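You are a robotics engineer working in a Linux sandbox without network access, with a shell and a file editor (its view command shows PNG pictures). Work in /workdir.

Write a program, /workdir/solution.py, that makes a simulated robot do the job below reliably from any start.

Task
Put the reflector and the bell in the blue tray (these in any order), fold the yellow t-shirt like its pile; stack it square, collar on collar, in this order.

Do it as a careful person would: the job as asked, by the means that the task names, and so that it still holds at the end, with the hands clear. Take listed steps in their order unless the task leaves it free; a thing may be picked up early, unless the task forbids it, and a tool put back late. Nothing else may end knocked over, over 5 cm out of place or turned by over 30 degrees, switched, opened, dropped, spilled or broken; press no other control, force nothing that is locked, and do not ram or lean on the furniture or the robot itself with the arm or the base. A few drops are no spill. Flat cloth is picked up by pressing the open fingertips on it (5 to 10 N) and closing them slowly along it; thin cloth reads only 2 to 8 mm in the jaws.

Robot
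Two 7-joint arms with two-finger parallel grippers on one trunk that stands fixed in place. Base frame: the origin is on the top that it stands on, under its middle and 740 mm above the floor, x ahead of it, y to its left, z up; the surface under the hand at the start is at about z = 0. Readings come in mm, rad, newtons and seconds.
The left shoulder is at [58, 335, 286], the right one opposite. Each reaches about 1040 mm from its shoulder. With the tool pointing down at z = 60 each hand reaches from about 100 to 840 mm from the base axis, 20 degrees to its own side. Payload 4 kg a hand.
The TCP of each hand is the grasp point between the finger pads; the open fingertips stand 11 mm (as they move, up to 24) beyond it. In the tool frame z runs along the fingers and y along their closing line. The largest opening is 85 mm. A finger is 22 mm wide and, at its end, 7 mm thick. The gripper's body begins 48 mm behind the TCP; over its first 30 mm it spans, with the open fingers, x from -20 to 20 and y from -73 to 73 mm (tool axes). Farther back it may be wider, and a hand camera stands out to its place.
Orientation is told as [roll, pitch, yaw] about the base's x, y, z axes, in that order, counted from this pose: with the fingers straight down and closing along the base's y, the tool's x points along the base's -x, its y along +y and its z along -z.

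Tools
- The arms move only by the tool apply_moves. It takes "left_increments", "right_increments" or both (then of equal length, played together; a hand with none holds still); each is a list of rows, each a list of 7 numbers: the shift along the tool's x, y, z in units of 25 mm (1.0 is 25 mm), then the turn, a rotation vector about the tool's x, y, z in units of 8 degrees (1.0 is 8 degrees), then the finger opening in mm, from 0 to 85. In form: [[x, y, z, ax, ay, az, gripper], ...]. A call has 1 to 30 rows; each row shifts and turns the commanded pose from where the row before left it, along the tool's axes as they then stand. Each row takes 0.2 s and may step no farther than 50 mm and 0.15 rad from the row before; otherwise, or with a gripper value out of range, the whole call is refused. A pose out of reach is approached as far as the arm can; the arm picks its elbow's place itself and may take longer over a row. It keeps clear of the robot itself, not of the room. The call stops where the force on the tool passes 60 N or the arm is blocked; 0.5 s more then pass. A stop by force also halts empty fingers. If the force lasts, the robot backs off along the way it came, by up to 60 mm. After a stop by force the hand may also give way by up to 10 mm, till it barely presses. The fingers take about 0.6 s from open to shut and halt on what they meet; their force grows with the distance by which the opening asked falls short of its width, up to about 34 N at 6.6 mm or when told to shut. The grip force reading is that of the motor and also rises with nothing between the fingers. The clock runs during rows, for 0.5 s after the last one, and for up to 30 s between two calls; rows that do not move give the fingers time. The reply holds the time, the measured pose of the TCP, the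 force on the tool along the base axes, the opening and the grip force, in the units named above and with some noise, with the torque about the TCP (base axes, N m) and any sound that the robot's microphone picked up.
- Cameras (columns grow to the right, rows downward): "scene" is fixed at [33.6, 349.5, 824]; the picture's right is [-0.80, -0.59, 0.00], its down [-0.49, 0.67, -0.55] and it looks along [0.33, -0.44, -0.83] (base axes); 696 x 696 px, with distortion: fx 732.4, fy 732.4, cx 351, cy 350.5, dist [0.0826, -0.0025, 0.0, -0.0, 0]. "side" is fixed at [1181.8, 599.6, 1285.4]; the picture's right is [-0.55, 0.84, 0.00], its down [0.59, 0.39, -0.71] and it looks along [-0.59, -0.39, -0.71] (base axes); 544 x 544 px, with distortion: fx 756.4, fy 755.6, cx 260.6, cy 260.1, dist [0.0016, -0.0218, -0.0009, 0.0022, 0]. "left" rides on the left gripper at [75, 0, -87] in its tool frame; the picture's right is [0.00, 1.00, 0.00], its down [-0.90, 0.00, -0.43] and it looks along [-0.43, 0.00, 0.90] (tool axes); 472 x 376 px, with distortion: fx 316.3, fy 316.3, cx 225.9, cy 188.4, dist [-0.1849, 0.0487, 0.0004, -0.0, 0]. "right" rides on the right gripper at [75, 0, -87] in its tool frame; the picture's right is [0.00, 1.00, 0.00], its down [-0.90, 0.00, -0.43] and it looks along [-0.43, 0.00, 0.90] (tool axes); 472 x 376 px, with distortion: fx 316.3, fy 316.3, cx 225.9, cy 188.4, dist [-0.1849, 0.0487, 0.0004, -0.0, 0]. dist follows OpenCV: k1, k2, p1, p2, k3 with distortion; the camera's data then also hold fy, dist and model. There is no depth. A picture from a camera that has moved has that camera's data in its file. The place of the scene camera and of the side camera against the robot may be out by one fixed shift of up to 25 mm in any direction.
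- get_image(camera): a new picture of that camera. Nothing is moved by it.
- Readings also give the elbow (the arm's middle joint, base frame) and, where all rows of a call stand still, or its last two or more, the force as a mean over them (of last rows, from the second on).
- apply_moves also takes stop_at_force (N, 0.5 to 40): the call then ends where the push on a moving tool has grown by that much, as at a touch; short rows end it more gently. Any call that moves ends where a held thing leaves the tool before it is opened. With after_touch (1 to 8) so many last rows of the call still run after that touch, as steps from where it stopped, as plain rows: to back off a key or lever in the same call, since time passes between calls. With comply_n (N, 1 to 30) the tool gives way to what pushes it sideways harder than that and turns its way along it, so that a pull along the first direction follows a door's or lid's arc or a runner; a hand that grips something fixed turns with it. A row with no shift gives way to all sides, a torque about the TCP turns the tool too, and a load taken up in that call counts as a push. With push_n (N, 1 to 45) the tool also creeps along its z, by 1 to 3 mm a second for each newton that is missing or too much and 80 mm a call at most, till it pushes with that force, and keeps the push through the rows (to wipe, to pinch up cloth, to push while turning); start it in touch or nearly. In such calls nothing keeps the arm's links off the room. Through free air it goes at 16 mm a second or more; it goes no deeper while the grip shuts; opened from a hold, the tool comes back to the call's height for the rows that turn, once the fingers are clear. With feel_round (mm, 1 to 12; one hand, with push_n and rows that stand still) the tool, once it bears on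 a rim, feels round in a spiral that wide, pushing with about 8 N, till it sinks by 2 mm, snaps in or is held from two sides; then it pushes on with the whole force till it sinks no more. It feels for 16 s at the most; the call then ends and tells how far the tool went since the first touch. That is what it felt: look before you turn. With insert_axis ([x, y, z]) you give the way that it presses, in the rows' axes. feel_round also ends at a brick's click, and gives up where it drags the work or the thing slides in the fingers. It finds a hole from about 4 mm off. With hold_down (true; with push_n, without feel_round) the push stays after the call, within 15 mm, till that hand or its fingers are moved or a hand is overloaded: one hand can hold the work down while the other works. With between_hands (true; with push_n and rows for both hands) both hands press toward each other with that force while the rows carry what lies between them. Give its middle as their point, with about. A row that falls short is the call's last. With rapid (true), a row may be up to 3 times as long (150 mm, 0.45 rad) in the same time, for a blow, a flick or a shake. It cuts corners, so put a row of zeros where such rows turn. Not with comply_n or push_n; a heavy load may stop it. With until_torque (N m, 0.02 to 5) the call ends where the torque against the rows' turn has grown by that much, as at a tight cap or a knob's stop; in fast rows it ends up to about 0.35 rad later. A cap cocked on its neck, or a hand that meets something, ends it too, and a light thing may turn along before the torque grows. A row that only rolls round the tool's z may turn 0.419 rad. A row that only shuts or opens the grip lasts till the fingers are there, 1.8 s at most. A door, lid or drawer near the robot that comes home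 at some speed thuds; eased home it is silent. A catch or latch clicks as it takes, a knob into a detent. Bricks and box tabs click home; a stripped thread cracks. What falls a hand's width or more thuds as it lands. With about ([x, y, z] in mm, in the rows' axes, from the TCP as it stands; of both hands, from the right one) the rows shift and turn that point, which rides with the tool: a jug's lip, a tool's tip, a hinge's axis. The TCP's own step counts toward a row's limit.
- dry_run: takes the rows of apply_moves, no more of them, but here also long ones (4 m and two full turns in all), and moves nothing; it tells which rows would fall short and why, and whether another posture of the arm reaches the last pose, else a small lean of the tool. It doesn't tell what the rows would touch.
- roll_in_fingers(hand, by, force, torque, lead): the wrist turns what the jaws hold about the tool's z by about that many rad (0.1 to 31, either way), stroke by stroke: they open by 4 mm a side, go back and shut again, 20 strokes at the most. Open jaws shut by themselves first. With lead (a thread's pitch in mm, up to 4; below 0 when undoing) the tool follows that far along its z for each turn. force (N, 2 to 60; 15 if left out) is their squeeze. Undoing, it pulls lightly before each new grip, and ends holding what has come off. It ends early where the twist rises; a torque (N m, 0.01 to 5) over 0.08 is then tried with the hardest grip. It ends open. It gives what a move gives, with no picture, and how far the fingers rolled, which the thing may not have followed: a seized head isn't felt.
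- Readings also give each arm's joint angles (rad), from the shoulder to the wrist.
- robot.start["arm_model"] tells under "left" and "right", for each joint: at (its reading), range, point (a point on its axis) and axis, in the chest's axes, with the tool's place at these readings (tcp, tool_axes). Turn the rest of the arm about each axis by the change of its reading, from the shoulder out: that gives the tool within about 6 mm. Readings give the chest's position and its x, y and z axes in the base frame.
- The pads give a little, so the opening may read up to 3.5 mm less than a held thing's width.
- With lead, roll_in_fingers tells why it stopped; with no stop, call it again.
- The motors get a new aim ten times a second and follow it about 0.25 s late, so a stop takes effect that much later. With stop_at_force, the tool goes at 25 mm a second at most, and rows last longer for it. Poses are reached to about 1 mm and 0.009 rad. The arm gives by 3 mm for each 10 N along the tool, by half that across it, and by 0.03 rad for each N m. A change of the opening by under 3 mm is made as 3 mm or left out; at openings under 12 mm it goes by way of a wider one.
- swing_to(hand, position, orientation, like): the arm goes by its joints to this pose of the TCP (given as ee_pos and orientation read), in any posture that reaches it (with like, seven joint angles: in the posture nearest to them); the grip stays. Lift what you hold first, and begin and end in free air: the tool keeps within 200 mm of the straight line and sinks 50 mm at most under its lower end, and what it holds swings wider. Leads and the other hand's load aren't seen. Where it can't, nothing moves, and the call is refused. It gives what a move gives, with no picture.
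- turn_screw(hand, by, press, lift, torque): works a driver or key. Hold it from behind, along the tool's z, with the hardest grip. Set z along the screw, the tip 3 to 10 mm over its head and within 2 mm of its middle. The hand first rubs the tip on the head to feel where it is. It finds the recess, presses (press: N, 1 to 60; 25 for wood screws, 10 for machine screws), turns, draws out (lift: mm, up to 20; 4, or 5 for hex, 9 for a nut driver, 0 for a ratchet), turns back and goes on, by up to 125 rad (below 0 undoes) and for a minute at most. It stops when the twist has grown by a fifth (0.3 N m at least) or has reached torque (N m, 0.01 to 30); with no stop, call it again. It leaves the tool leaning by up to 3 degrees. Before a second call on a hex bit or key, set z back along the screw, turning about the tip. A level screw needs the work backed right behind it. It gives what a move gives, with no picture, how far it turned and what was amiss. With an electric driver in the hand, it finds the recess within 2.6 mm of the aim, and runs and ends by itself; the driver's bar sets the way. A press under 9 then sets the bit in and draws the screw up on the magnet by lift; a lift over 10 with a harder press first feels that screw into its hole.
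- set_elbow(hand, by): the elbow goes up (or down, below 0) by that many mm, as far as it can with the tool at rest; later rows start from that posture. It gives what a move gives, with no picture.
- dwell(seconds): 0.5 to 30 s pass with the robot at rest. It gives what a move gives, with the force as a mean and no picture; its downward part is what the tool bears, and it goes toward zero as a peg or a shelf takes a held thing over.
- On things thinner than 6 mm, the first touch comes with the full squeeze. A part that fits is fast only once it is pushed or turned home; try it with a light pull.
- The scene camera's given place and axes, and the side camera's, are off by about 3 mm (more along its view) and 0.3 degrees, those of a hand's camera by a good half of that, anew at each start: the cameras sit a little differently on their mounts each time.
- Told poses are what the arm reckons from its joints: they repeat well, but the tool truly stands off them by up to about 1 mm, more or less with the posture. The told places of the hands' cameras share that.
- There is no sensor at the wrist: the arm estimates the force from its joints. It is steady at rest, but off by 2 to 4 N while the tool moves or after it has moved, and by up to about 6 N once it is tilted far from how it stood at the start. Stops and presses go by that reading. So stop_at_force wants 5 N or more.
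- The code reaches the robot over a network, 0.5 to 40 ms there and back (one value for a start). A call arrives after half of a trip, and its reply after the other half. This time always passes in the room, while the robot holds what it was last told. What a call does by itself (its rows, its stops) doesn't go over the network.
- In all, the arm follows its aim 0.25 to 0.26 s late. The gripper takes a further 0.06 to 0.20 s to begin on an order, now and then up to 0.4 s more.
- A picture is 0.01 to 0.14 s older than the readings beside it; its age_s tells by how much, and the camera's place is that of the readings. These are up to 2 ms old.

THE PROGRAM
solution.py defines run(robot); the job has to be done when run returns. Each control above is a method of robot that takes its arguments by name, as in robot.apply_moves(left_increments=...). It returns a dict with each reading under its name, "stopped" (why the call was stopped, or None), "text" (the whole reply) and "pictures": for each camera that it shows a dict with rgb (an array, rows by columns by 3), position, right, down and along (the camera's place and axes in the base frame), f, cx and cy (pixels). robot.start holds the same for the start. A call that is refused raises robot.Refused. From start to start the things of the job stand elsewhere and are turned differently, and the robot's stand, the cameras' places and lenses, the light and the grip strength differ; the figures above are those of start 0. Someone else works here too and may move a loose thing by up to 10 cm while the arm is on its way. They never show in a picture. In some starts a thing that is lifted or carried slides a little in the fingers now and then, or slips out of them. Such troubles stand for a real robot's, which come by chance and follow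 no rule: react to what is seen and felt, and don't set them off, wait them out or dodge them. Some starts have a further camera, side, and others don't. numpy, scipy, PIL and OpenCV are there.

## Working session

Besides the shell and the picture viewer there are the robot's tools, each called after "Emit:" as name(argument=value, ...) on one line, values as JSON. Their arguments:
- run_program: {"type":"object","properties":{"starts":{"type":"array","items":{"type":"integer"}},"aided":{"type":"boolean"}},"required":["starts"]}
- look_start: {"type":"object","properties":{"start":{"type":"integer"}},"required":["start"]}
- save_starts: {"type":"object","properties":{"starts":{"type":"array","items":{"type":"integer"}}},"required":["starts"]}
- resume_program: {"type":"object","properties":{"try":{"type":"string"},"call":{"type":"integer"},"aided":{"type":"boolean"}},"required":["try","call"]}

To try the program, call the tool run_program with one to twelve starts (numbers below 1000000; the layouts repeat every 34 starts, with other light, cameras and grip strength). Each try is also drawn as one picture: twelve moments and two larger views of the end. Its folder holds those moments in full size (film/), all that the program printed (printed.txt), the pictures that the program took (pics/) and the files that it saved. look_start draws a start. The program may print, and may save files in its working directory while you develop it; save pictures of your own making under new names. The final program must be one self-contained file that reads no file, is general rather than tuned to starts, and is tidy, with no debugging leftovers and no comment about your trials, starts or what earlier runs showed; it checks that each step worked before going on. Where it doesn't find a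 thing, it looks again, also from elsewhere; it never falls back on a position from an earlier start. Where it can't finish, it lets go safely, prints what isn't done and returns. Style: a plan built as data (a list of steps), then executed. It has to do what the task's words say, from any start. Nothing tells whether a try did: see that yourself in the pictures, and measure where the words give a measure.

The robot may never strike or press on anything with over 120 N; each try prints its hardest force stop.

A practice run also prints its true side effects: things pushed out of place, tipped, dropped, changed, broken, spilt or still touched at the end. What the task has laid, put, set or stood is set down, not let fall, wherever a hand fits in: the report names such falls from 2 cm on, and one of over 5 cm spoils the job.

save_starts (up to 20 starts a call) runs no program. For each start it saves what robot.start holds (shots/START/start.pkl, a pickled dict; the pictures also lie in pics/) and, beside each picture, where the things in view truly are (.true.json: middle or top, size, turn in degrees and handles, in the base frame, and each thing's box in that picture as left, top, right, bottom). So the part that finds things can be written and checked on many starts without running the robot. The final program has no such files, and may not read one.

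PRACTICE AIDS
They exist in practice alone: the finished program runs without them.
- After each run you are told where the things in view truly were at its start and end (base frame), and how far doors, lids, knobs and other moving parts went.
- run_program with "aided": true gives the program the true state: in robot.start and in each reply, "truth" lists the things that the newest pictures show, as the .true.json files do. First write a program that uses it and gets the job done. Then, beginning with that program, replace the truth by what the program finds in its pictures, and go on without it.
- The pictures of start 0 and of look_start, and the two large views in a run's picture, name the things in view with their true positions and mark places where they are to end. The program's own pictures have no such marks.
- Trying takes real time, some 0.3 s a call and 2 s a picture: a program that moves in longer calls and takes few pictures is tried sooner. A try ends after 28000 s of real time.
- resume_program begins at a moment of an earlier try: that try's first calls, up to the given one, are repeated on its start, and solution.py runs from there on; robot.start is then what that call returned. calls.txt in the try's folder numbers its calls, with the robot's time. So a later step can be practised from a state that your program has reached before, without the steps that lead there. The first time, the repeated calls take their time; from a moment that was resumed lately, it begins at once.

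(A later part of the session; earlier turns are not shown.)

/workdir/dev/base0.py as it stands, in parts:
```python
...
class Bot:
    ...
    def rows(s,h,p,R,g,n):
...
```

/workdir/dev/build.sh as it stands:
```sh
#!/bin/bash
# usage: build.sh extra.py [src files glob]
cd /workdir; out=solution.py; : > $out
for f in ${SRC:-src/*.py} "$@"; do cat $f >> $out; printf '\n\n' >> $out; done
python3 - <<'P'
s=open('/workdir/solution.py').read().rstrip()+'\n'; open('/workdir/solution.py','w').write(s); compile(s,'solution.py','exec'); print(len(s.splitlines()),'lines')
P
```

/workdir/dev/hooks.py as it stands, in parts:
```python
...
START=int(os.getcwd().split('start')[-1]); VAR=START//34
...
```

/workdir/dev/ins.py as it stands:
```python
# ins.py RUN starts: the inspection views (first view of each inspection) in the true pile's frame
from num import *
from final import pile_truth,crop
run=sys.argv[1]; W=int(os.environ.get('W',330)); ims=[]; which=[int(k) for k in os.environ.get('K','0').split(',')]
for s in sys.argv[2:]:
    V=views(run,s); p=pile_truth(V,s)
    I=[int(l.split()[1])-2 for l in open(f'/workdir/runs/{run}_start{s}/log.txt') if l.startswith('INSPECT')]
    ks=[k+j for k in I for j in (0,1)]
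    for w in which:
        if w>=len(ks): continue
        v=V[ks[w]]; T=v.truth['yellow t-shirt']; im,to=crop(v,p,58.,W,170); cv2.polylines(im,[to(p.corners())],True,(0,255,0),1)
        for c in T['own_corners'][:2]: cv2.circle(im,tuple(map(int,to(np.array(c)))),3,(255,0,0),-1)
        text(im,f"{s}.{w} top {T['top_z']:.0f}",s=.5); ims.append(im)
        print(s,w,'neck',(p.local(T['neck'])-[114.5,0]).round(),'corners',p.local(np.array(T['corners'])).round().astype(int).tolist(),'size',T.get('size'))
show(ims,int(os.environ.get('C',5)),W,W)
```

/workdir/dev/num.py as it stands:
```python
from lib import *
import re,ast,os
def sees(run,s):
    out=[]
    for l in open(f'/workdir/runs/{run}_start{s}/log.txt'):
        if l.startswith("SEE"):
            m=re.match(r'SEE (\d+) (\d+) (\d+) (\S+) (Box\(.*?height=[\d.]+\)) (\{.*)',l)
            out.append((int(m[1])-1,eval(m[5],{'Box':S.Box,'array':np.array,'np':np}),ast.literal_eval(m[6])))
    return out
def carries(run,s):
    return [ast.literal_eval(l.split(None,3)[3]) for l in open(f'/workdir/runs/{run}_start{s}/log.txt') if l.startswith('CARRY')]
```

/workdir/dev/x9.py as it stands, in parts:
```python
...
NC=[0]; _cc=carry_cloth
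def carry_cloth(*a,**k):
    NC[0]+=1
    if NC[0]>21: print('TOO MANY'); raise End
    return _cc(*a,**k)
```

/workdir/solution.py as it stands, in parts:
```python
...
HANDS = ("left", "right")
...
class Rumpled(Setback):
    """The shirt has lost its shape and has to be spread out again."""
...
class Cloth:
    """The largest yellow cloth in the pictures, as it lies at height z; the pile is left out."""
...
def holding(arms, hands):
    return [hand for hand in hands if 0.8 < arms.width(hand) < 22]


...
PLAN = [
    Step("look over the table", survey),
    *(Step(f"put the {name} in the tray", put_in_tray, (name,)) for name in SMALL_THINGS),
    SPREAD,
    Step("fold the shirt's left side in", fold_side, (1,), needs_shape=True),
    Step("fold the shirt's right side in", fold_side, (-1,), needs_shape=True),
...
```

```bash
cd /workdir/dev; cat > x10.py <<'P'
CASE={646:'A',647:'A',667:'A',662:'A',649:'B',652:'B',656:'B',658:'C',660:'C',665:'D',668:'E',671:'F'}.get(START,'')
SLIP={'B':(2,0.5),'D':(5,0.55),'E':(6,0.45),'F':(3,0.55)}.get(CASE)
print('CASE',CASE)
_fh=follow_holding
def follow_holding(arms,paths,step,turn_back,until=None):
    global SLIP
    if SLIP and NC[0]>=SLIP[0] and len(holding(arms,paths))==2:
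        frac=SLIP[1]; SLIP=None; pl=arms.play; h=HANDS[START%2]
        def play(**k):
            del arms.play; rows=arms.rows[h]; i=int(len(rows)*frac)
            for r in rows[i:i+4]: r[6]=20.
            return pl(**k)
        arms.play=play; print('FORCED SLIP',end=' ')
    return _fh(arms,paths,step,turn_back,until)
_sq=square_up; DONE=[]
def sq(scene):
    _sq(scene)
    if CASE=='A' and not DONE: DONE.append(1); raise Rumpled('forced')
_sp=Cloth.shows_print
def shows_print(self,frame):
    if CASE=='C' and not DONE and NC[0]>=2: DONE.append(1); return True
    return _sp(self,frame)
Cloth.shows_print=shows_print
for st in PLAN:
    if st.action is square_up: st.action=sq
P
sed -i 's/NC\[0\]>21/NC[0]>17/' x9.py; cd /workdir; rm -rf src_v25; cp -r src src_v25; dev/build.sh dev/hooks.py dev/x9.py dev/x10.py; cd dev; cp ../solution.py /tmp/sol_keep.py; sed -i 's/665:.D./665:"D",480:"B"/' ../solution.py; export OMP_NUM_THREADS=1; python3 replay.py 022 480 2>&1 | tail -22 | cut -c1-200; cp /tmp/sol_keep.py ../solution.py
```

```text
1978 lines
CARRY 5 1.6 {'left': [280.0, 244.0, 1.0, 150.0, -19.0, 11.0, 186.0, 338.0, 10.0, 94.0, -32.0, 18.0], 'right': [435.0, 87.0, 1.0, -210.0, -13.0, 8.0, 150.0, -76.0, 10.0, -264.0, -32.0, 10.0]}
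CARRY 14 0.6 {'left': [458.0, 261.0, 1.0, 85.0, 1.0, 7.0, 142.0, 234.0, 10.0, 83.0, -29.0, 10.0], 'right': [434.0, -29.0, 1.0, -95.0, -1.0, -7.0, 116.0, -69.0, 10.0, -94.0, -16.0, -6.0]}
CARRY 22 0.7 {'left': [465.0, 271.0, 1.0, 168.0, -7.0, 2.0, 410.0, 9.0, 12.0, 168.0, -7.0, 2.0], 'right': [143.0, 253.0, 1.0, -192.0, -22.0, 5.0, 116.0, 122.0, 12.0, -192.0, -22.0, 5.0]}
CARRY 30 1.1 {'left': [83.0, -38.0, 1.0, 168.0, -29.0, 6.0, 109.0, 87.0, 12.0, 168.0, -29.0, 6.0], 'right': [383.0, -179.0, 1.0, -192.0, -7.0, 2.0, 435.0, 67.0, 12.0, -192.0, -7.0, 2.0]}
CARRY 37 3.0 {'left': [134.0, 156.0, 1.0, 181.0, -37.0, -10.0, 422.0, 97.0, 28.0, 181.0, -37.0, -1.0], 'right': [111.0, 44.0, 1.0, -159.0, -17.0, 3.0, 383.0, -12.0, 28.0, -155.0, -25.0, 22.0]}
CARRY 45 18.3 {'left': [346.0, 119.0, 1.0, 243.0, -5.0, -31.0, 324.0, 588.0, 58.0, 258.0, -34.0, -13.0], 'right': [321.0, -2.0, 1.0, -87.0, 10.0, -7.0, 317.0, 464.0, 58.0, -79.0, -6.0, 29.0]}
CASE B

see 31872.0 11
[3.0, 3.0] 
see 105768.0 12
[3.0, 3.0] FORCED SLIP 
see 146736.0 14
[3.0, 3.0] 
see 110380.0 20
[3.0, 3.0] 
see 73932.0 26
[3.0, 3.0] 
see 36056.0 27
[3.0, 3.0] | neck,chest,juts [25.0, 1.0] [26.0, 6.0] [25.0, -4.0, 6.0, 14.0] top 110.0 | neck,chest,juts [25.0, 1.0] [26.0, 6.0] [25.0, -4.0, 6.0, 14.0] top 110.0 | neck,chest,juts [25.0, 1.0] [26.0, 
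time 187.49999999999994 33.833476059
```

Emit:
run_program(starts=[646,647,667,662,649,652,656,658,660,665,668,671], aided=true)

```text
start 646: the program ran to its end; ended at 578 s after 211 calls; force stops 0; side effects: none; picture: runs/025_start646/film.png
truly, at the start (base frame, mm): reflector middle [486.0, -156.0, 12.0], turned 15.0 degrees; club tray top [343.0, -188.0, 4.0], turned -16.0 degrees; bell middle [414.0, -30.0, 18.0], turned 163.0 degrees; yellow t-shirt middle [275.0, 180.0, 32.0], its own corners (two of the hem, then the upper outer ends) [[363.0, 180.0, 2.0], [289.0, 175.0, 2.0], [238.0, 282.0, 1.0], [326.0, 99.0, 1.0]], the middle of its top edge [190.0, 211.0, 2.0], 21% lying open; blue tray middle [343.0, -188.0, 18.0], turned -16.0 degrees; folded yellow t-shirt middle [262.0, 476.0, 31.0], turned 63.0 degrees; folded yellow t-shirt middle [269.0, 478.0, 10.0], turned 60.0 degrees
truly, at the end (base frame, mm): reflector middle [354.0, -156.0, 16.0], turned 74.0 degrees; club tray top [343.0, -188.0, 4.0], turned -16.0 degrees; bell middle [334.0, -217.0, 22.0], turned 76.0 degrees; yellow t-shirt middle [397.0, 98.0, 8.0], its own corners (two of the hem, then the upper outer ends) [[202.0, 127.0, 5.0], [181.0, 157.0, 9.0], [518.0, 56.0, 10.0], [507.0, 112.0, 22.0]], the middle of its top edge [572.0, 70.0, -34.0], 48% lying open; folded yellow t-shirt middle [262.0, 476.0, 31.0], turned 63.0 degrees; folded yellow t-shirt middle [269.0, 478.0, 10.0], turned 60.0 degrees
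CASE A

PASS 1 [4.5, 2.5] [1.1, 4.5] LOST [2.8, 4.5] [3.6, 4.8] [2.5, 3.6] [2.8, 4.5] [2.0, 4.8] [2.8, 3.9] [2.0, 2.5] [3.6, 3.1] [3.6, 2.0] [4.5, 4.8] [0.0, 4.5] LOST [5.3, 5.3] [2.8, 3.9] [3.9, 2.0] [2.0, 3.9] TOO MANY

start 647: the program ran to its end; ended at 593 s after 216 calls; force stops 0; side effects: none; picture: runs/025_start647/film.png
truly, at the start (base frame, mm): reflector middle [384.0, -503.0, 12.0], turned 122.0 degrees; club tray top [444.0, -281.0, 4.0], turned 0.0 degrees; bell middle [561.0, -193.0, 18.0], turned 129.0 degrees; yellow t-shirt middle [393.0, -18.0, 32.0], its own corners (two of the hem, then the upper outer ends) [[470.0, 25.0, 2.0], [408.0, -15.0, 2.0], [311.0, 55.0, 1.0], [477.0, -63.0, 1.0]], the middle of its top edge [304.0, -31.0, 2.0], 21% lying open; blue tray middle [444.0, -281.0, 18.0], turned 0.0 degrees
truly, at the end (base frame, mm): reflector middle [446.0, -241.0, 16.0], turned 89.0 degrees; club tray top [444.0, -281.0, 4.0], turned 0.0 degrees; bell middle [446.0, -313.0, 22.0], turned 90.0 degrees; yellow t-shirt middle [365.0, 364.0, 55.0], its own corners (two of the hem, then the upper outer ends) [[281.0, 319.0, 48.0], [290.0, 419.0, 55.0], [342.0, 354.0, 59.0], [314.0, 379.0, 55.0]], the middle of its top edge [248.0, 365.0, 44.0], 27% lying open; folded yellow t-shirt middle [345.0, 354.0, 31.0], turned 87.0 degrees; blue tray middle [444.0, -281.0, 18.0], turned 0.0 degrees; folded yellow t-shirt middle [347.0, 365.0, 10.0], turned 85.0 degrees
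CASE A

PASS 1 [2.9, 2.9] [2.9, 1.9] [2.9, 1.9] [2.4, 2.9] [2.4, 1.9] [7.6, 6.5] | neck,chest,juts [-6.0, -6.0] [-6.0, 4.0] [-6.0, 16.0, -3.0, 11.0] top 75.0 SETBACK sq forced

PASS 2 [7.6, 6.8] [2.9, 6.0] [2.4, 5.5] [3.1, 3.1] [1.6, 2.4] [2.4, 2.9] [1.9, 4.8] [1.9, 2.9] [7.9, 6.8] | neck,chest,juts [-11.0, 7.0] [-5.0, 15.0] [-6.0, 15.0, -4.0, 14.0] top 87.0 The job is done.

start 667: the program ran to its end; ended at 653 s after 236 calls; force stops 0; side effects: none; picture: runs/025_start667/film.png
truly, at the start (base frame, mm): reflector middle [351.0, -92.0, 12.0], turned 105.0 degrees; club tray top [215.0, -185.0, 4.0], turned 90.0 degrees; bell middle [432.0, -230.0, 18.0], turned 26.0 degrees; yellow t-shirt middle [271.0, 105.0, 32.0], its own corners (two of the hem, then the upper outer ends) [[358.0, 90.0, 2.0], [284.0, 97.0, 2.0], [253.0, 212.0, 1.0], [308.0, 17.0, 1.0]], the middle of its top edge [193.0, 150.0, 2.0], 21% lying open; blue tray middle [215.0, -185.0, 18.0], turned 90.0 degrees
truly, at the end (base frame, mm): reflector middle [172.0, -187.0, 16.0], turned 179.0 degrees; club tray top [215.0, -185.0, 4.0], turned 90.0 degrees; bell middle [259.0, -187.0, 22.0], turned 1.0 degrees; yellow t-shirt middle [209.0, 505.0, 55.0], its own corners (two of the hem, then the upper outer ends) [[147.0, 480.0, 49.0], [168.0, 531.0, 46.0], [125.0, 533.0, 48.0], [148.0, 505.0, 43.0]], the middle of its top edge [73.0, 508.0, 46.0], 31% lying open; blue tray middle [215.0, -185.0, 18.0], turned 90.0 degrees
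CASE A

PASS 1 [2.4, 2.4] [2.4, 1.9] [3.2, 2.4] [2.4, 2.7] [1.9, 3.5] [6.8, 7.3] | neck,chest,juts [-3.0, -10.0] [-0.0, 2.0] [-0.0, 23.0, 7.0, 17.0] top 74.0 SETBACK sq forced

PASS 2 [5.9, 6.8] [5.7, 5.1] [1.6, 1.6] [5.9, 2.4] [5.1, 2.4] [2.4, 2.4] [2.4, 3.5] [1.6, 2.4] [6.5, 6.8] | neck,chest,juts [8.0, -22.0] [9.0, 2.0] [6.0, 14.0, -1.0, 19.0] top 81.0 | neck,chest,juts [5.0, -8.0] [10.0, 5.0] [8.0, 14.0, -1.0, 20.0] top 81.0 The job is done.

start 662: the program ran to its end; ended at 649 s after 247 calls; force stops 0; side effects: none; picture: runs/025_start662/film.png
truly, at the start (base frame, mm): reflector middle [380.0, -325.0, 12.0], turned -74.0 degrees; club tray top [315.0, -185.0, 4.0], turned 90.0 degrees; bell middle [508.0, -296.0, 18.0], turned 152.0 degrees; yellow t-shirt middle [340.0, 179.0, 32.0], its own corners (two of the hem, then the upper outer ends) [[427.0, 198.0, 2.0], [356.0, 177.0, 2.0], [283.0, 272.0, 1.0], [408.0, 111.0, 1.0]], the middle of its top edge [251.0, 192.0, 2.0], 21% lying open; blue tray middle [315.0, -185.0, 18.0], turned 90.0 degrees
truly, at the end (base frame, mm): reflector middle [277.0, -185.0, 16.0], turned -1.0 degrees; club tray top [315.0, -185.0, 4.0], turned 90.0 degrees; bell middle [347.0, -184.0, 22.0], turned -179.0 degrees; yellow t-shirt middle [456.0, 536.0, 56.0], its own corners (two of the hem, then the upper outer ends) [[360.0, 467.0, 49.0], [367.0, 545.0, 57.0], [420.0, 504.0, 55.0], [445.0, 568.0, 58.0]], the middle of its top edge [351.0, 512.0, 56.0], 25% lying open; folded yellow t-shirt middle [427.0, 536.0, 31.0], turned 96.0 degrees; blue tray middle [315.0, -185.0, 18.0], turned 90.0 degrees; folded yellow t-shirt middle [425.0, 541.0, 10.0], turned 93.0 degrees
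CASE A
SETBACK put_in_tray the reflector is not in the fingers

PASS 1 [3.5, 2.6] [1.9, 1.9] [3.8, 1.6] [2.9, 1.6] [1.9, 3.5] [7.7, 7.0] | neck,chest,juts [-3.0, 2.0] [0.0, 6.0] [-4.0, 16.0, 6.0, 10.0] top 80.0 SETBACK sq forced

PASS 2 [6.4, 8.3] [3.5, 3.8] [3.8, 3.8] [4.5, 3.8] [1.9, 3.2] [4.5, 1.9] [3.2, 4.5] [2.6, 6.1] [7.7, 7.0] | neck,chest,juts [-39.0, 5.0] [-31.0, -4.0] [-4.0, 20.0, 10.0, 10.0] top 81.0 | neck,chest,juts [-27.0, 7.0] [-22.0, -6.0] [-4.0, 15.0, 8.0, 10.0] top 81.0 | neck,chest,juts [-18.0, 11.0] [-16.0, -11.0] [-4.0, 11.0, 7.0, 10.0] top 83.0 The job is done.

start 649: the program ran to its end; ended at 507 s after 216 calls; force stops 0; side effects: none; picture: runs/025_start649/film.png
truly, at the start (base frame, mm): reflector middle [436.0, -385.0, 12.0], turned 92.0 degrees; club tray top [215.0, -585.0, 4.0], turned 90.0 degrees; bell middle [392.0, -583.0, 18.0], turned -4.0 degrees; yellow t-shirt middle [265.0, -232.0, 32.0], its own corners (two of the hem, then the upper outer ends) [[351.0, -254.0, 2.0], [278.0, -241.0, 2.0], [256.0, -124.0, 1.0], [295.0, -323.0, 1.0]], the middle of its top edge [191.0, -181.0, 2.0], 21% lying open; blue tray middle [215.0, -585.0, 18.0], turned 90.0 degrees; folded yellow t-shirt middle [221.0, 84.0, 31.0], turned 84.0 degrees; folded yellow t-shirt middle [224.0, 98.0, 10.0], turned 81.0 degrees
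truly, at the end (base frame, mm): reflector middle [178.0, -584.0, 16.0], turned 90.0 degrees; club tray top [214.0, -585.0, 4.0], turned 90.0 degrees; bell middle [257.0, -587.0, 22.0], turned -9.0 degrees; yellow t-shirt middle [241.0, 78.0, 55.0], its own corners (two of the hem, then the upper outer ends) [[167.0, 80.0, 49.0], [165.0, 161.0, 45.0], [189.0, 68.0, 68.0], [180.0, 77.0, 58.0]], the middle of its top edge [131.0, 111.0, 43.0], 28% lying open
CASE B
SETBACK put_in_tray the move ended early: stopped in row 11 (right hand): the held thing left the tool; the commanded pose is now the measured one

PASS 1 [4.8, 2.4] [2.4, 1.9] FORCED SLIP LOST [4.1, 5.3] [3.1, 1.7] [3.6, 4.8] [3.1, 3.6] [5.3, 2.9] [4.8, 1.9] [1.9, 2.9] [2.9, 4.1] [5.3, 4.1] [7.2, 8.9] | neck,chest,juts [-9.0, -38.0] [2.0, -15.0] [-4.0, 10.0, -3.0, 17.0] top 78.0 | neck,chest,juts [-7.0, -12.0] [-0.0, -4.0] [-4.0, 9.0, 13.0, 9.0] top 80.0 The job is done.

start 652: the program ran to its end; ended at 510 s after 199 calls; force stops 0; side effects: none; picture: runs/025_start652/film.png
truly, at the start (base frame, mm): reflector middle [232.0, -556.0, 12.0], turned -167.0 degrees; club tray top [215.0, -685.0, 4.0], turned 90.0 degrees; bell middle [370.0, -765.0, 18.0], turned 150.0 degrees; yellow t-shirt middle [295.0, -372.0, 32.0], its own corners (two of the hem, then the upper outer ends) [[380.0, -348.0, 2.0], [310.0, -373.0, 2.0], [233.0, -282.0, 1.0], [366.0, -436.0, 1.0]], the middle of its top edge [205.0, -364.0, 2.0], 21% lying open; blue tray middle [215.0, -685.0, 18.0], turned 90.0 degrees; folded yellow t-shirt middle [275.0, 44.0, 31.0], turned 110.0 degrees; folded yellow t-shirt middle [273.0, 50.0, 10.0], turned 107.0 degrees; pen pot middle [-200.0, -950.0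, 49.0], turned 90.0 degrees
truly, at the end (base frame, mm): reflector middle [178.0, -685.0, 16.0], turned -90.0 degrees; club tray top [215.0, -685.0, 4.0], turned 90.0 degrees; bell middle [246.0, -685.0, 22.0], turned 180.0 degrees; yellow t-shirt middle [285.0, 54.0, 55.0], its own corners (two of the hem, then the upper outer ends) [[214.0, 24.0, 57.0], [195.0, 61.0, 51.0], [271.0, 38.0, 65.0], [221.0, 44.0, 63.0]], the middle of its top edge [172.0, 25.0, 43.0], 28% lying open
CASE B

PASS 1 [4.3, 4.7] [5.6, 2.5] FORCED SLIP LOST [5.3, 2.5] [5.6, 4.7] [5.3, 0.0] LOST [4.7, 4.0] [2.5, 4.3] [4.3, 4.7] [4.0, 4.7] [4.7, 2.5] [3.1, 4.3] [1.9, 2.5] [7.8, 7.8] | neck,chest,juts [-1.0, -27.0] [3.0, -10.0] [-5.0, 11.0, 3.0, 14.0] top 80.0 | neck,chest,juts [-1.0, -9.0] [0.0, -1.0] [-2.0, 9.0, 2.0, 8.0] top 79.0 The job is done.

start 656: the program ran to its end; ended at 457 s after 186 calls; force stops 0; side effects: none; picture: runs/025_start656/film.png
truly, at the start (base frame, mm): reflector middle [482.0, -165.0, 12.0], turned 126.0 degrees; club tray top [315.0, -185.0, 4.0], turned 90.0 degrees; bell middle [426.0, -360.0, 18.0], turned 93.0 degrees; yellow t-shirt middle [396.0, 88.0, 32.0], its own corners (two of the hem, then the upper outer ends) [[473.0, 131.0, 2.0], [411.0, 91.0, 2.0], [314.0, 160.0, 1.0], [480.0, 43.0, 1.0]], the middle of its top edge [307.0, 74.0, 2.0], 21% lying open; blue tray middle [315.0, -185.0, 18.0], turned 90.0 degrees
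truly, at the end (base frame, mm): reflector middle [279.0, -184.0, 16.0], turned 180.0 degrees; club tray top [315.0, -185.0, 4.0], turned 90.0 degrees; bell middle [346.0, -185.0, 22.0], turned -178.0 degrees; yellow t-shirt middle [402.0, 551.0, 56.0], its own corners (two of the hem, then the upper outer ends) [[320.0, 592.0, 51.0], [345.0, 596.0, 46.0], [345.0, 527.0, 61.0], [380.0, 612.0, 61.0]], the middle of its top edge [297.0, 589.0, 43.0], 25% lying open; folded yellow t-shirt middle [389.0, 555.0, 31.0], turned 63.0 degrees; blue tray middle [315.0, -185.0, 18.0], turned 90.0 degrees; folded yellow t-shirt middle [396.0, 557.0, 10.0], turned 60.0 degrees
CASE B

PASS 1 [2.7, 4.3] [3.1, 2.3] FORCED SLIP LOST [3.9, 2.3] [3.5, 3.9] [2.3, 4.3] [4.7, 5.1] [3.1, 4.7] [3.5, 1.6] [4.7, 2.7] [1.6, 2.7] [8.6, 6.6] | neck,chest,juts [-20.0, 8.0] [-17.0, 5.0] [-8.0, 14.0, 1.0, 9.0] top 79.0 | neck,chest,juts [-10.0, 11.0] [-8.0, 2.0] [-8.0, 7.0, 3.0, 8.0] top 79.0 The job is done.

start 658: the program ran to its end; ended at 472 s after 185 calls; force stops 0; side effects: none; picture: runs/025_start658/film.png
truly, at the start (base frame, mm): reflector middle [373.0, -561.0, 12.0], turned -112.0 degrees; club tray top [215.0, -685.0, 4.0], turned 90.0 degrees; bell middle [362.0, -715.0, 18.0], turned -85.0 degrees; yellow t-shirt middle [283.0, -360.0, 32.0], its own corners (two of the hem, then the upper outer ends) [[365.0, -328.0, 2.0], [298.0, -360.0, 2.0], [211.0, -278.0, 1.0], [361.0, -416.0, 1.0]], the middle of its top edge [193.0, -363.0, 2.0], 21% lying open; blue tray middle [215.0, -685.0, 18.0], turned 90.0 degrees; folded yellow t-shirt middle [226.0, 65.0, 31.0], turned 113.0 degrees; folded yellow t-shirt middle [224.0, 74.0, 10.0], turned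 110.0 degrees
truly, at the end (base frame, mm): reflector middle [177.0, -684.0, 16.0], turned 0.0 degrees; club tray top [215.0, -685.0, 4.0], turned 90.0 degrees; bell middle [254.0, -684.0, 22.0], turned 0.0 degrees; yellow t-shirt middle [244.0, 69.0, 55.0], its own corners (two of the hem, then the upper outer ends) [[159.0, 39.0, 54.0], [134.0, 89.0, 51.0], [218.0, 22.0, 59.0], [229.0, 78.0, 46.0]], the middle of its top edge [148.0, 24.0, 45.0], 27% lying open
CASE C

PASS 1 [2.8, 3.1] [1.9, 2.5] [2.5, 2.5] [2.8, 1.9] [5.9, 3.1] SETBACK spread_shirt the move ended early: out of reach
[2.5, 2.5] [1.6, 2.5] [1.9, 2.8] [2.5, 2.8] [7.8, 8.7] | neck,chest,juts [-8.0, 11.0] [-8.0, 15.0] [-10.0, 8.0, 2.0, 5.0] top 80.0 The job is done.

start 660: the program ran to its end; ended at 490 s after 186 calls; force stops 0; side effects: none; picture: runs/025_start660/film.png
truly, at the start (base frame, mm): reflector middle [413.0, -133.0, 12.0], turned 10.0 degrees; club tray top [315.0, -335.0, 4.0], turned 90.0 degrees; bell middle [407.0, -455.0, 18.0], turned -19.0 degrees; yellow t-shirt middle [456.0, 58.0, 32.0], its own corners (two of the hem, then the upper outer ends) [[535.0, 97.0, 2.0], [471.0, 60.0, 2.0], [378.0, 134.0, 1.0], [537.0, 8.0, 1.0]], the middle of its top edge [366.0, 49.0, 2.0], 21% lying open; blue tray middle [315.0, -335.0, 18.0], turned 90.0 degrees
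truly, at the end (base frame, mm): reflector middle [279.0, -335.0, 16.0], turned 0.0 degrees; club tray top [315.0, -335.0, 4.0], turned 90.0 degrees; bell middle [357.0, -335.0, 22.0], turned -2.0 degrees; yellow t-shirt middle [300.0, 373.0, 56.0], its own corners (two of the hem, then the upper outer ends) [[235.0, 323.0, 48.0], [214.0, 396.0, 45.0], [247.0, 313.0, 67.0], [277.0, 358.0, 54.0]], the middle of its top edge [186.0, 329.0, 43.0], 27% lying open; folded yellow t-shirt middle [292.0, 375.0, 31.0], turned 104.0 degrees; blue tray middle [315.0, -335.0, 18.0], turned 90.0 degrees; folded yellow t-shirt middle [290.0, 377.0, 10.0], turned 101.0 degrees
CASE C

PASS 1 [3.2, 2.8] [5.6, 2.4] [1.6, 2.4] [2.4, 2.4] [2.8, 2.4] [2.0, 2.0] [2.8, 2.0] [2.0, 2.8] [2.0, 3.6] [4.4, 7.2] | neck,chest,juts [11.0, 48.0] [13.0, 22.0] [12.0, 10.0, 14.0, 8.0] top 81.0 | neck,chest,juts [13.0, 32.0] [11.0, 13.0] [17.0, 4.0, 8.0, 14.0] top 80.0 | neck,chest,juts [15.0, 8.0] [14.0, 5.0] [17.0, 4.0, -2.0, 14.0] top 81.0 The job is done.

start 665: the program ran to its end; ended at 585 s after 211 calls; force stops 0; side effects: none; picture: runs/025_start665/film.png
truly, at the start (base frame, mm): reflector middle [440.0, 4.0, 12.0], turned 172.0 degrees; club tray top [333.0, -199.0, 4.0], turned 87.0 degrees; bell middle [480.0, -229.0, 18.0], turned 117.0 degrees; yellow t-shirt middle [300.0, 227.0, 32.0], its own corners (two of the hem, then the upper outer ends) [[387.0, 238.0, 2.0], [315.0, 224.0, 2.0], [251.0, 324.0, 1.0], [361.0, 153.0, 1.0]], the middle of its top edge [212.0, 248.0, 2.0], 21% lying open; blue tray middle [333.0, -199.0, 18.0], turned 87.0 degrees
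truly, at the end (base frame, mm): reflector middle [298.0, -201.0, 16.0], turned 178.0 degrees; club tray top [333.0, -199.0, 4.0], turned 87.0 degrees; bell middle [364.0, -203.0, 22.0], turned 178.0 degrees; yellow t-shirt middle [375.0, 55.0, 9.0], its own corners (two of the hem, then the upper outer ends) [[157.0, 85.0, 20.0], [171.0, 92.0, 14.0], [478.0, 3.0, 11.0], [469.0, 41.0, 26.0]], the middle of its top edge [565.0, 21.0, -9.0], 48% lying open; blue tray middle [333.0, -199.0, 18.0], turned 87.0 degrees
CASE D

PASS 1 [4.3, 4.3] [3.7, 2.5] [4.0, 1.9] [3.7, 4.3] [5.9, 5.6] FORCED SLIP LOST SETBACK fold_half the hem did not come along
SETBACK fold_half the shirt does not lie where it was laid

PASS 2 [6.5, 9.3] [4.7, 4.7] [1.9, 1.6] [4.7, 2.8] [3.7, 1.9] [4.3, 3.7] [2.5, 1.9] LOST [4.3, 4.7] [3.7, 4.0] [3.1, 1.9] [4.7, 2.8] [2.5, 2.8] TOO MANY

start 668: the program ran to its end; ended at 639 s after 262 calls; force stops 0; side effects: none; picture: runs/025_start668/film.png
truly, at the start (base frame, mm): reflector middle [280.0, -264.0, 12.0], turned 57.0 degrees; club tray top [325.0, -130.0, 4.0], turned -96.0 degrees; bell middle [470.0, -128.0, 18.0], turned 7.0 degrees; yellow t-shirt middle [339.0, 267.0, 32.0], its own corners (two of the hem, then the upper outer ends) [[428.0, 266.0, 2.0], [354.0, 262.0, 2.0], [304.0, 370.0, 1.0], [390.0, 186.0, 1.0]], the middle of its top edge [255.0, 299.0, 2.0], 22% lying open; blue tray middle [325.0, -130.0, 18.0], turned -96.0 degrees
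truly, at the end (base frame, mm): reflector middle [285.0, -124.0, 16.0], turned -5.0 degrees; club tray top [325.0, -130.0, 4.0], turned -96.0 degrees; bell middle [370.0, -136.0, 22.0], turned -19.0 degrees; yellow t-shirt middle [306.0, 621.0, 53.0], its own corners (two of the hem, then the upper outer ends) [[216.0, 602.0, 59.0], [225.0, 664.0, 49.0], [258.0, 585.0, 61.0], [285.0, 672.0, 51.0]], the middle of its top edge [188.0, 628.0, 43.0], 28% lying open; blue tray middle [325.0, -130.0, 18.0], turned -96.0 degrees
CASE E
SETBACK put_in_tray the fingers came down on something beside the bell

PASS 1 [3.9, 3.9] [2.3, 2.1] [4.7, 2.9] [4.7, 2.1] [1.6, 2.3] [6.8, 6.8] FORCED SLIP LOST | neck,chest,juts [26.0, 44.0] [29.0, 34.0] [14.0, 7.0, 33.0, 2.0] top 87.0 | neck,chest,juts [37.0, 27.0] [33.0, 30.0] [19.0, 6.0, 32.0, 2.0] top 80.0 | neck,chest,juts [23.0, 20.0] [36.0, 27.0] [24.0, 7.0, 31.0, 2.0] top 85.0 SETBACK sq the shirt does not lie square on the pile

PASS 2 [0.0, 3.6] [5.2, 5.7] [2.3, 2.9] [5.7, 4.4] [5.2, 2.9] [4.7, 1.6] [3.9, 2.3] [2.9, 3.6] [8.1, 7.5] | neck,chest,juts [-16.0, 21.0] [-11.0, 11.0] [-5.0, 9.0, 11.0, 2.0] top 72.0 | neck,chest,juts [-14.0, 5.0] [-11.0, 5.0] [-5.0, 10.0, 5.0, 8.0] top 73.0 | neck,chest,juts [-12.0, 5.0] [-10.0, 5.0] [-5.0, 9.0, 7.0, 8.0] top 74.0 The job is done.

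start 671: the program ran to its end; ended at 366 s after 162 calls; force stops 0; side effects: none; picture: runs/025_start671/film.png
truly, at the start (base frame, mm): reflector middle [456.0, -58.0, 12.0], turned 61.0 degrees; club tray top [315.0, -185.0, 4.0], turned 90.0 degrees; bell middle [471.0, -192.0, 18.0], turned -63.0 degrees; yellow t-shirt middle [407.0, 207.0, 32.0], its own corners (two of the hem, then the upper outer ends) [[493.0, 189.0, 2.0], [420.0, 199.0, 2.0], [392.0, 315.0, 1.0], [440.0, 117.0, 1.0]], the middle of its top edge [330.0, 255.0, 2.0], 21% lying open; blue tray middle [315.0, -185.0, 18.0], turned 90.0 degrees; folded yellow t-shirt middle [379.0, 431.0, 31.0], turned 103.0 degrees; folded yellow t-shirt middle [377.0, 433.0, 10.0], turned 101.0 degrees
truly, at the end (base frame, mm): reflector middle [278.0, -184.0, 16.0], turned 0.0 degrees; club tray top [315.0, -185.0, 4.0], turned 90.0 degrees; bell middle [360.0, -184.0, 22.0], turned -2.0 degrees; yellow t-shirt middle [401.0, 439.0, 53.0], its own corners (two of the hem, then the upper outer ends) [[340.0, 353.0, 46.0], [322.0, 512.0, 52.0], [382.0, 400.0, 51.0], [362.0, 436.0, 46.0]], the middle of its top edge [278.0, 417.0, 43.0], 33% lying open; folded yellow t-shirt middle [379.0, 431.0, 31.0], turned 103.0 degrees; folded yellow t-shirt middle [377.0, 433.0, 10.0], turned 101.0 degrees; blue tray middle [315.0, -185.0, 18.0], turned 90.0 degrees
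CASE F
SETBACK put_in_tray the reflector is not in the fingers

PASS 1 [2.5, 1.9] [2.8, 3.7] [2.5, 1.6] FORCED SLIP LOST [1.9] [4.0] [1.9, 2.8] [3.7, 2.5] [8.4, 5.9] | neck,chest,juts [-2.0, -16.0] [2.0, -6.0] [-2.0, 16.0, 10.0, 18.0] top 76.0 | neck,chest,juts [-1.0, -6.0] [3.0, -0.0] [-0.0, 14.0, 14.0, 18.0] top 76.0 The job is done.
```

```bash
cd /workdir/dev; export OMP_NUM_THREADS=1; K=0,-2,-1 C=6 W=300 python3 ins.py 025 647 667 662 649 652 656 658 660 668 671
```

```text
647 0 neck [-21. -13.] corners [[92, 76], [-115, 76], [-131, -74], [89, -89]] size None
647 -2 neck [-17.  -6.] corners [[103, 41], [-99, 86], [-128, -83], [68, -110]] size None
647 -1 neck [-17.  -6.] corners [[103, 41], [-99, 86], [-128, -83], [68, -110]] size None
667 0 neck [-19. -19.] corners [[85, 92], [-128, 83], [-146, -78], [75, -110]] size None
667 -2 neck [  2. -16.] corners [[100, 80], [-117, 79], [-133, -73], [92, -98]] size None
667 -1 neck [  2. -16.] corners [[100, 80], [-117, 79], [-133, -73], [92, -98]] size None
662 0 neck [-23.  -6.] corners [[82, -83], [85, 82], [-120, 82], [-125, -83]] size None
662 -2 neck [-36.  16.] corners [[74, -71], [59, 95], [-120, 77], [-102, -94]] size None
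662 -1 neck [-36.  16.] corners [[74, -71], [59, 95], [-120, 77], [-102, -94]] size None
649 0 neck [-34. -37.] corners [[82, 82], [-114, 85], [-123, -84], [98, -87]] size None
649 -2 neck [-23. -14.] corners [[78, 107], [-116, 87], [-120, -79], [102, -70]] size None
649 -1 neck [-23. -14.] corners [[78, 107], [-116, 87], [-120, -79], [102, -70]] size None
652 0 neck [-20. -32.] corners [[84, -107], [93, 75], [-99, 81], [-112, -87]] size None
652 -2 neck [-11. -17.] corners [[82, -100], [88, 92], [-103, 82], [-114, -77]] size None
652 -1 neck [-11. -17.] corners [[82, -100], [88, 92], [-103, 82], [-114, -77]] size None
656 0 neck [-24.   8.] corners [[77, 94], [-109, 79], [-115, -81], [72, -87]] size None
656 -2 neck [-17.  11.] corners [[81, 97], [-106, 73], [-104, -88], [85, -86]] size None
656 -1 neck [-17.  11.] corners [[81, 97], [-106, 73], [-104, -88], [85, -86]] size None
658 0 neck [-27.   7.] corners [[72, -91], [87, 88], [-104, 102], [-113, -80]] size None
658 -2 neck [-27.   7.] corners [[72, -91], [87, 88], [-104, 102], [-113, -80]] size None
658 -1 neck [-27.   7.] corners [[72, -91], [87, 88], [-104, 102], [-113, -80]] size None
660 0 neck [-14.  53.] corners [[114, -43], [109, 100], [-112, 79], [-105, -67]] size None
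660 -2 neck [-1. 19.] corners [[109, -79], [98, 97], [-106, 78], [-109, -69]] size None
660 -1 neck [-1. 19.] corners [[109, -79], [98, 97], [-106, 78], [-109, -69]] size None
668 0 neck [-24. 104.] corners [[102, -37], [66, 139], [-120, 54], [-25, -64]] size None
668 -2 neck [-16.   4.] corners [[79, 89], [-106, 92], [-121, -90], [86, -85]] size None
668 -1 neck [-16.   4.] corners [[79, 89], [-106, 92], [-121, -90], [86, -85]] size None
671 0 neck [-15. -19.] corners [[94, -99], [89, 80], [-112, 99], [-129, -95]] size None
671 -2 neck [-13.  -9.] corners [[91, -96], [90, 90], [-114, 99], [-127, -95]] size None
671 -1 neck [-13.  -9.] corners [[91, -96], [90, 90], [-114, 99], [-127, -95]] size None
```

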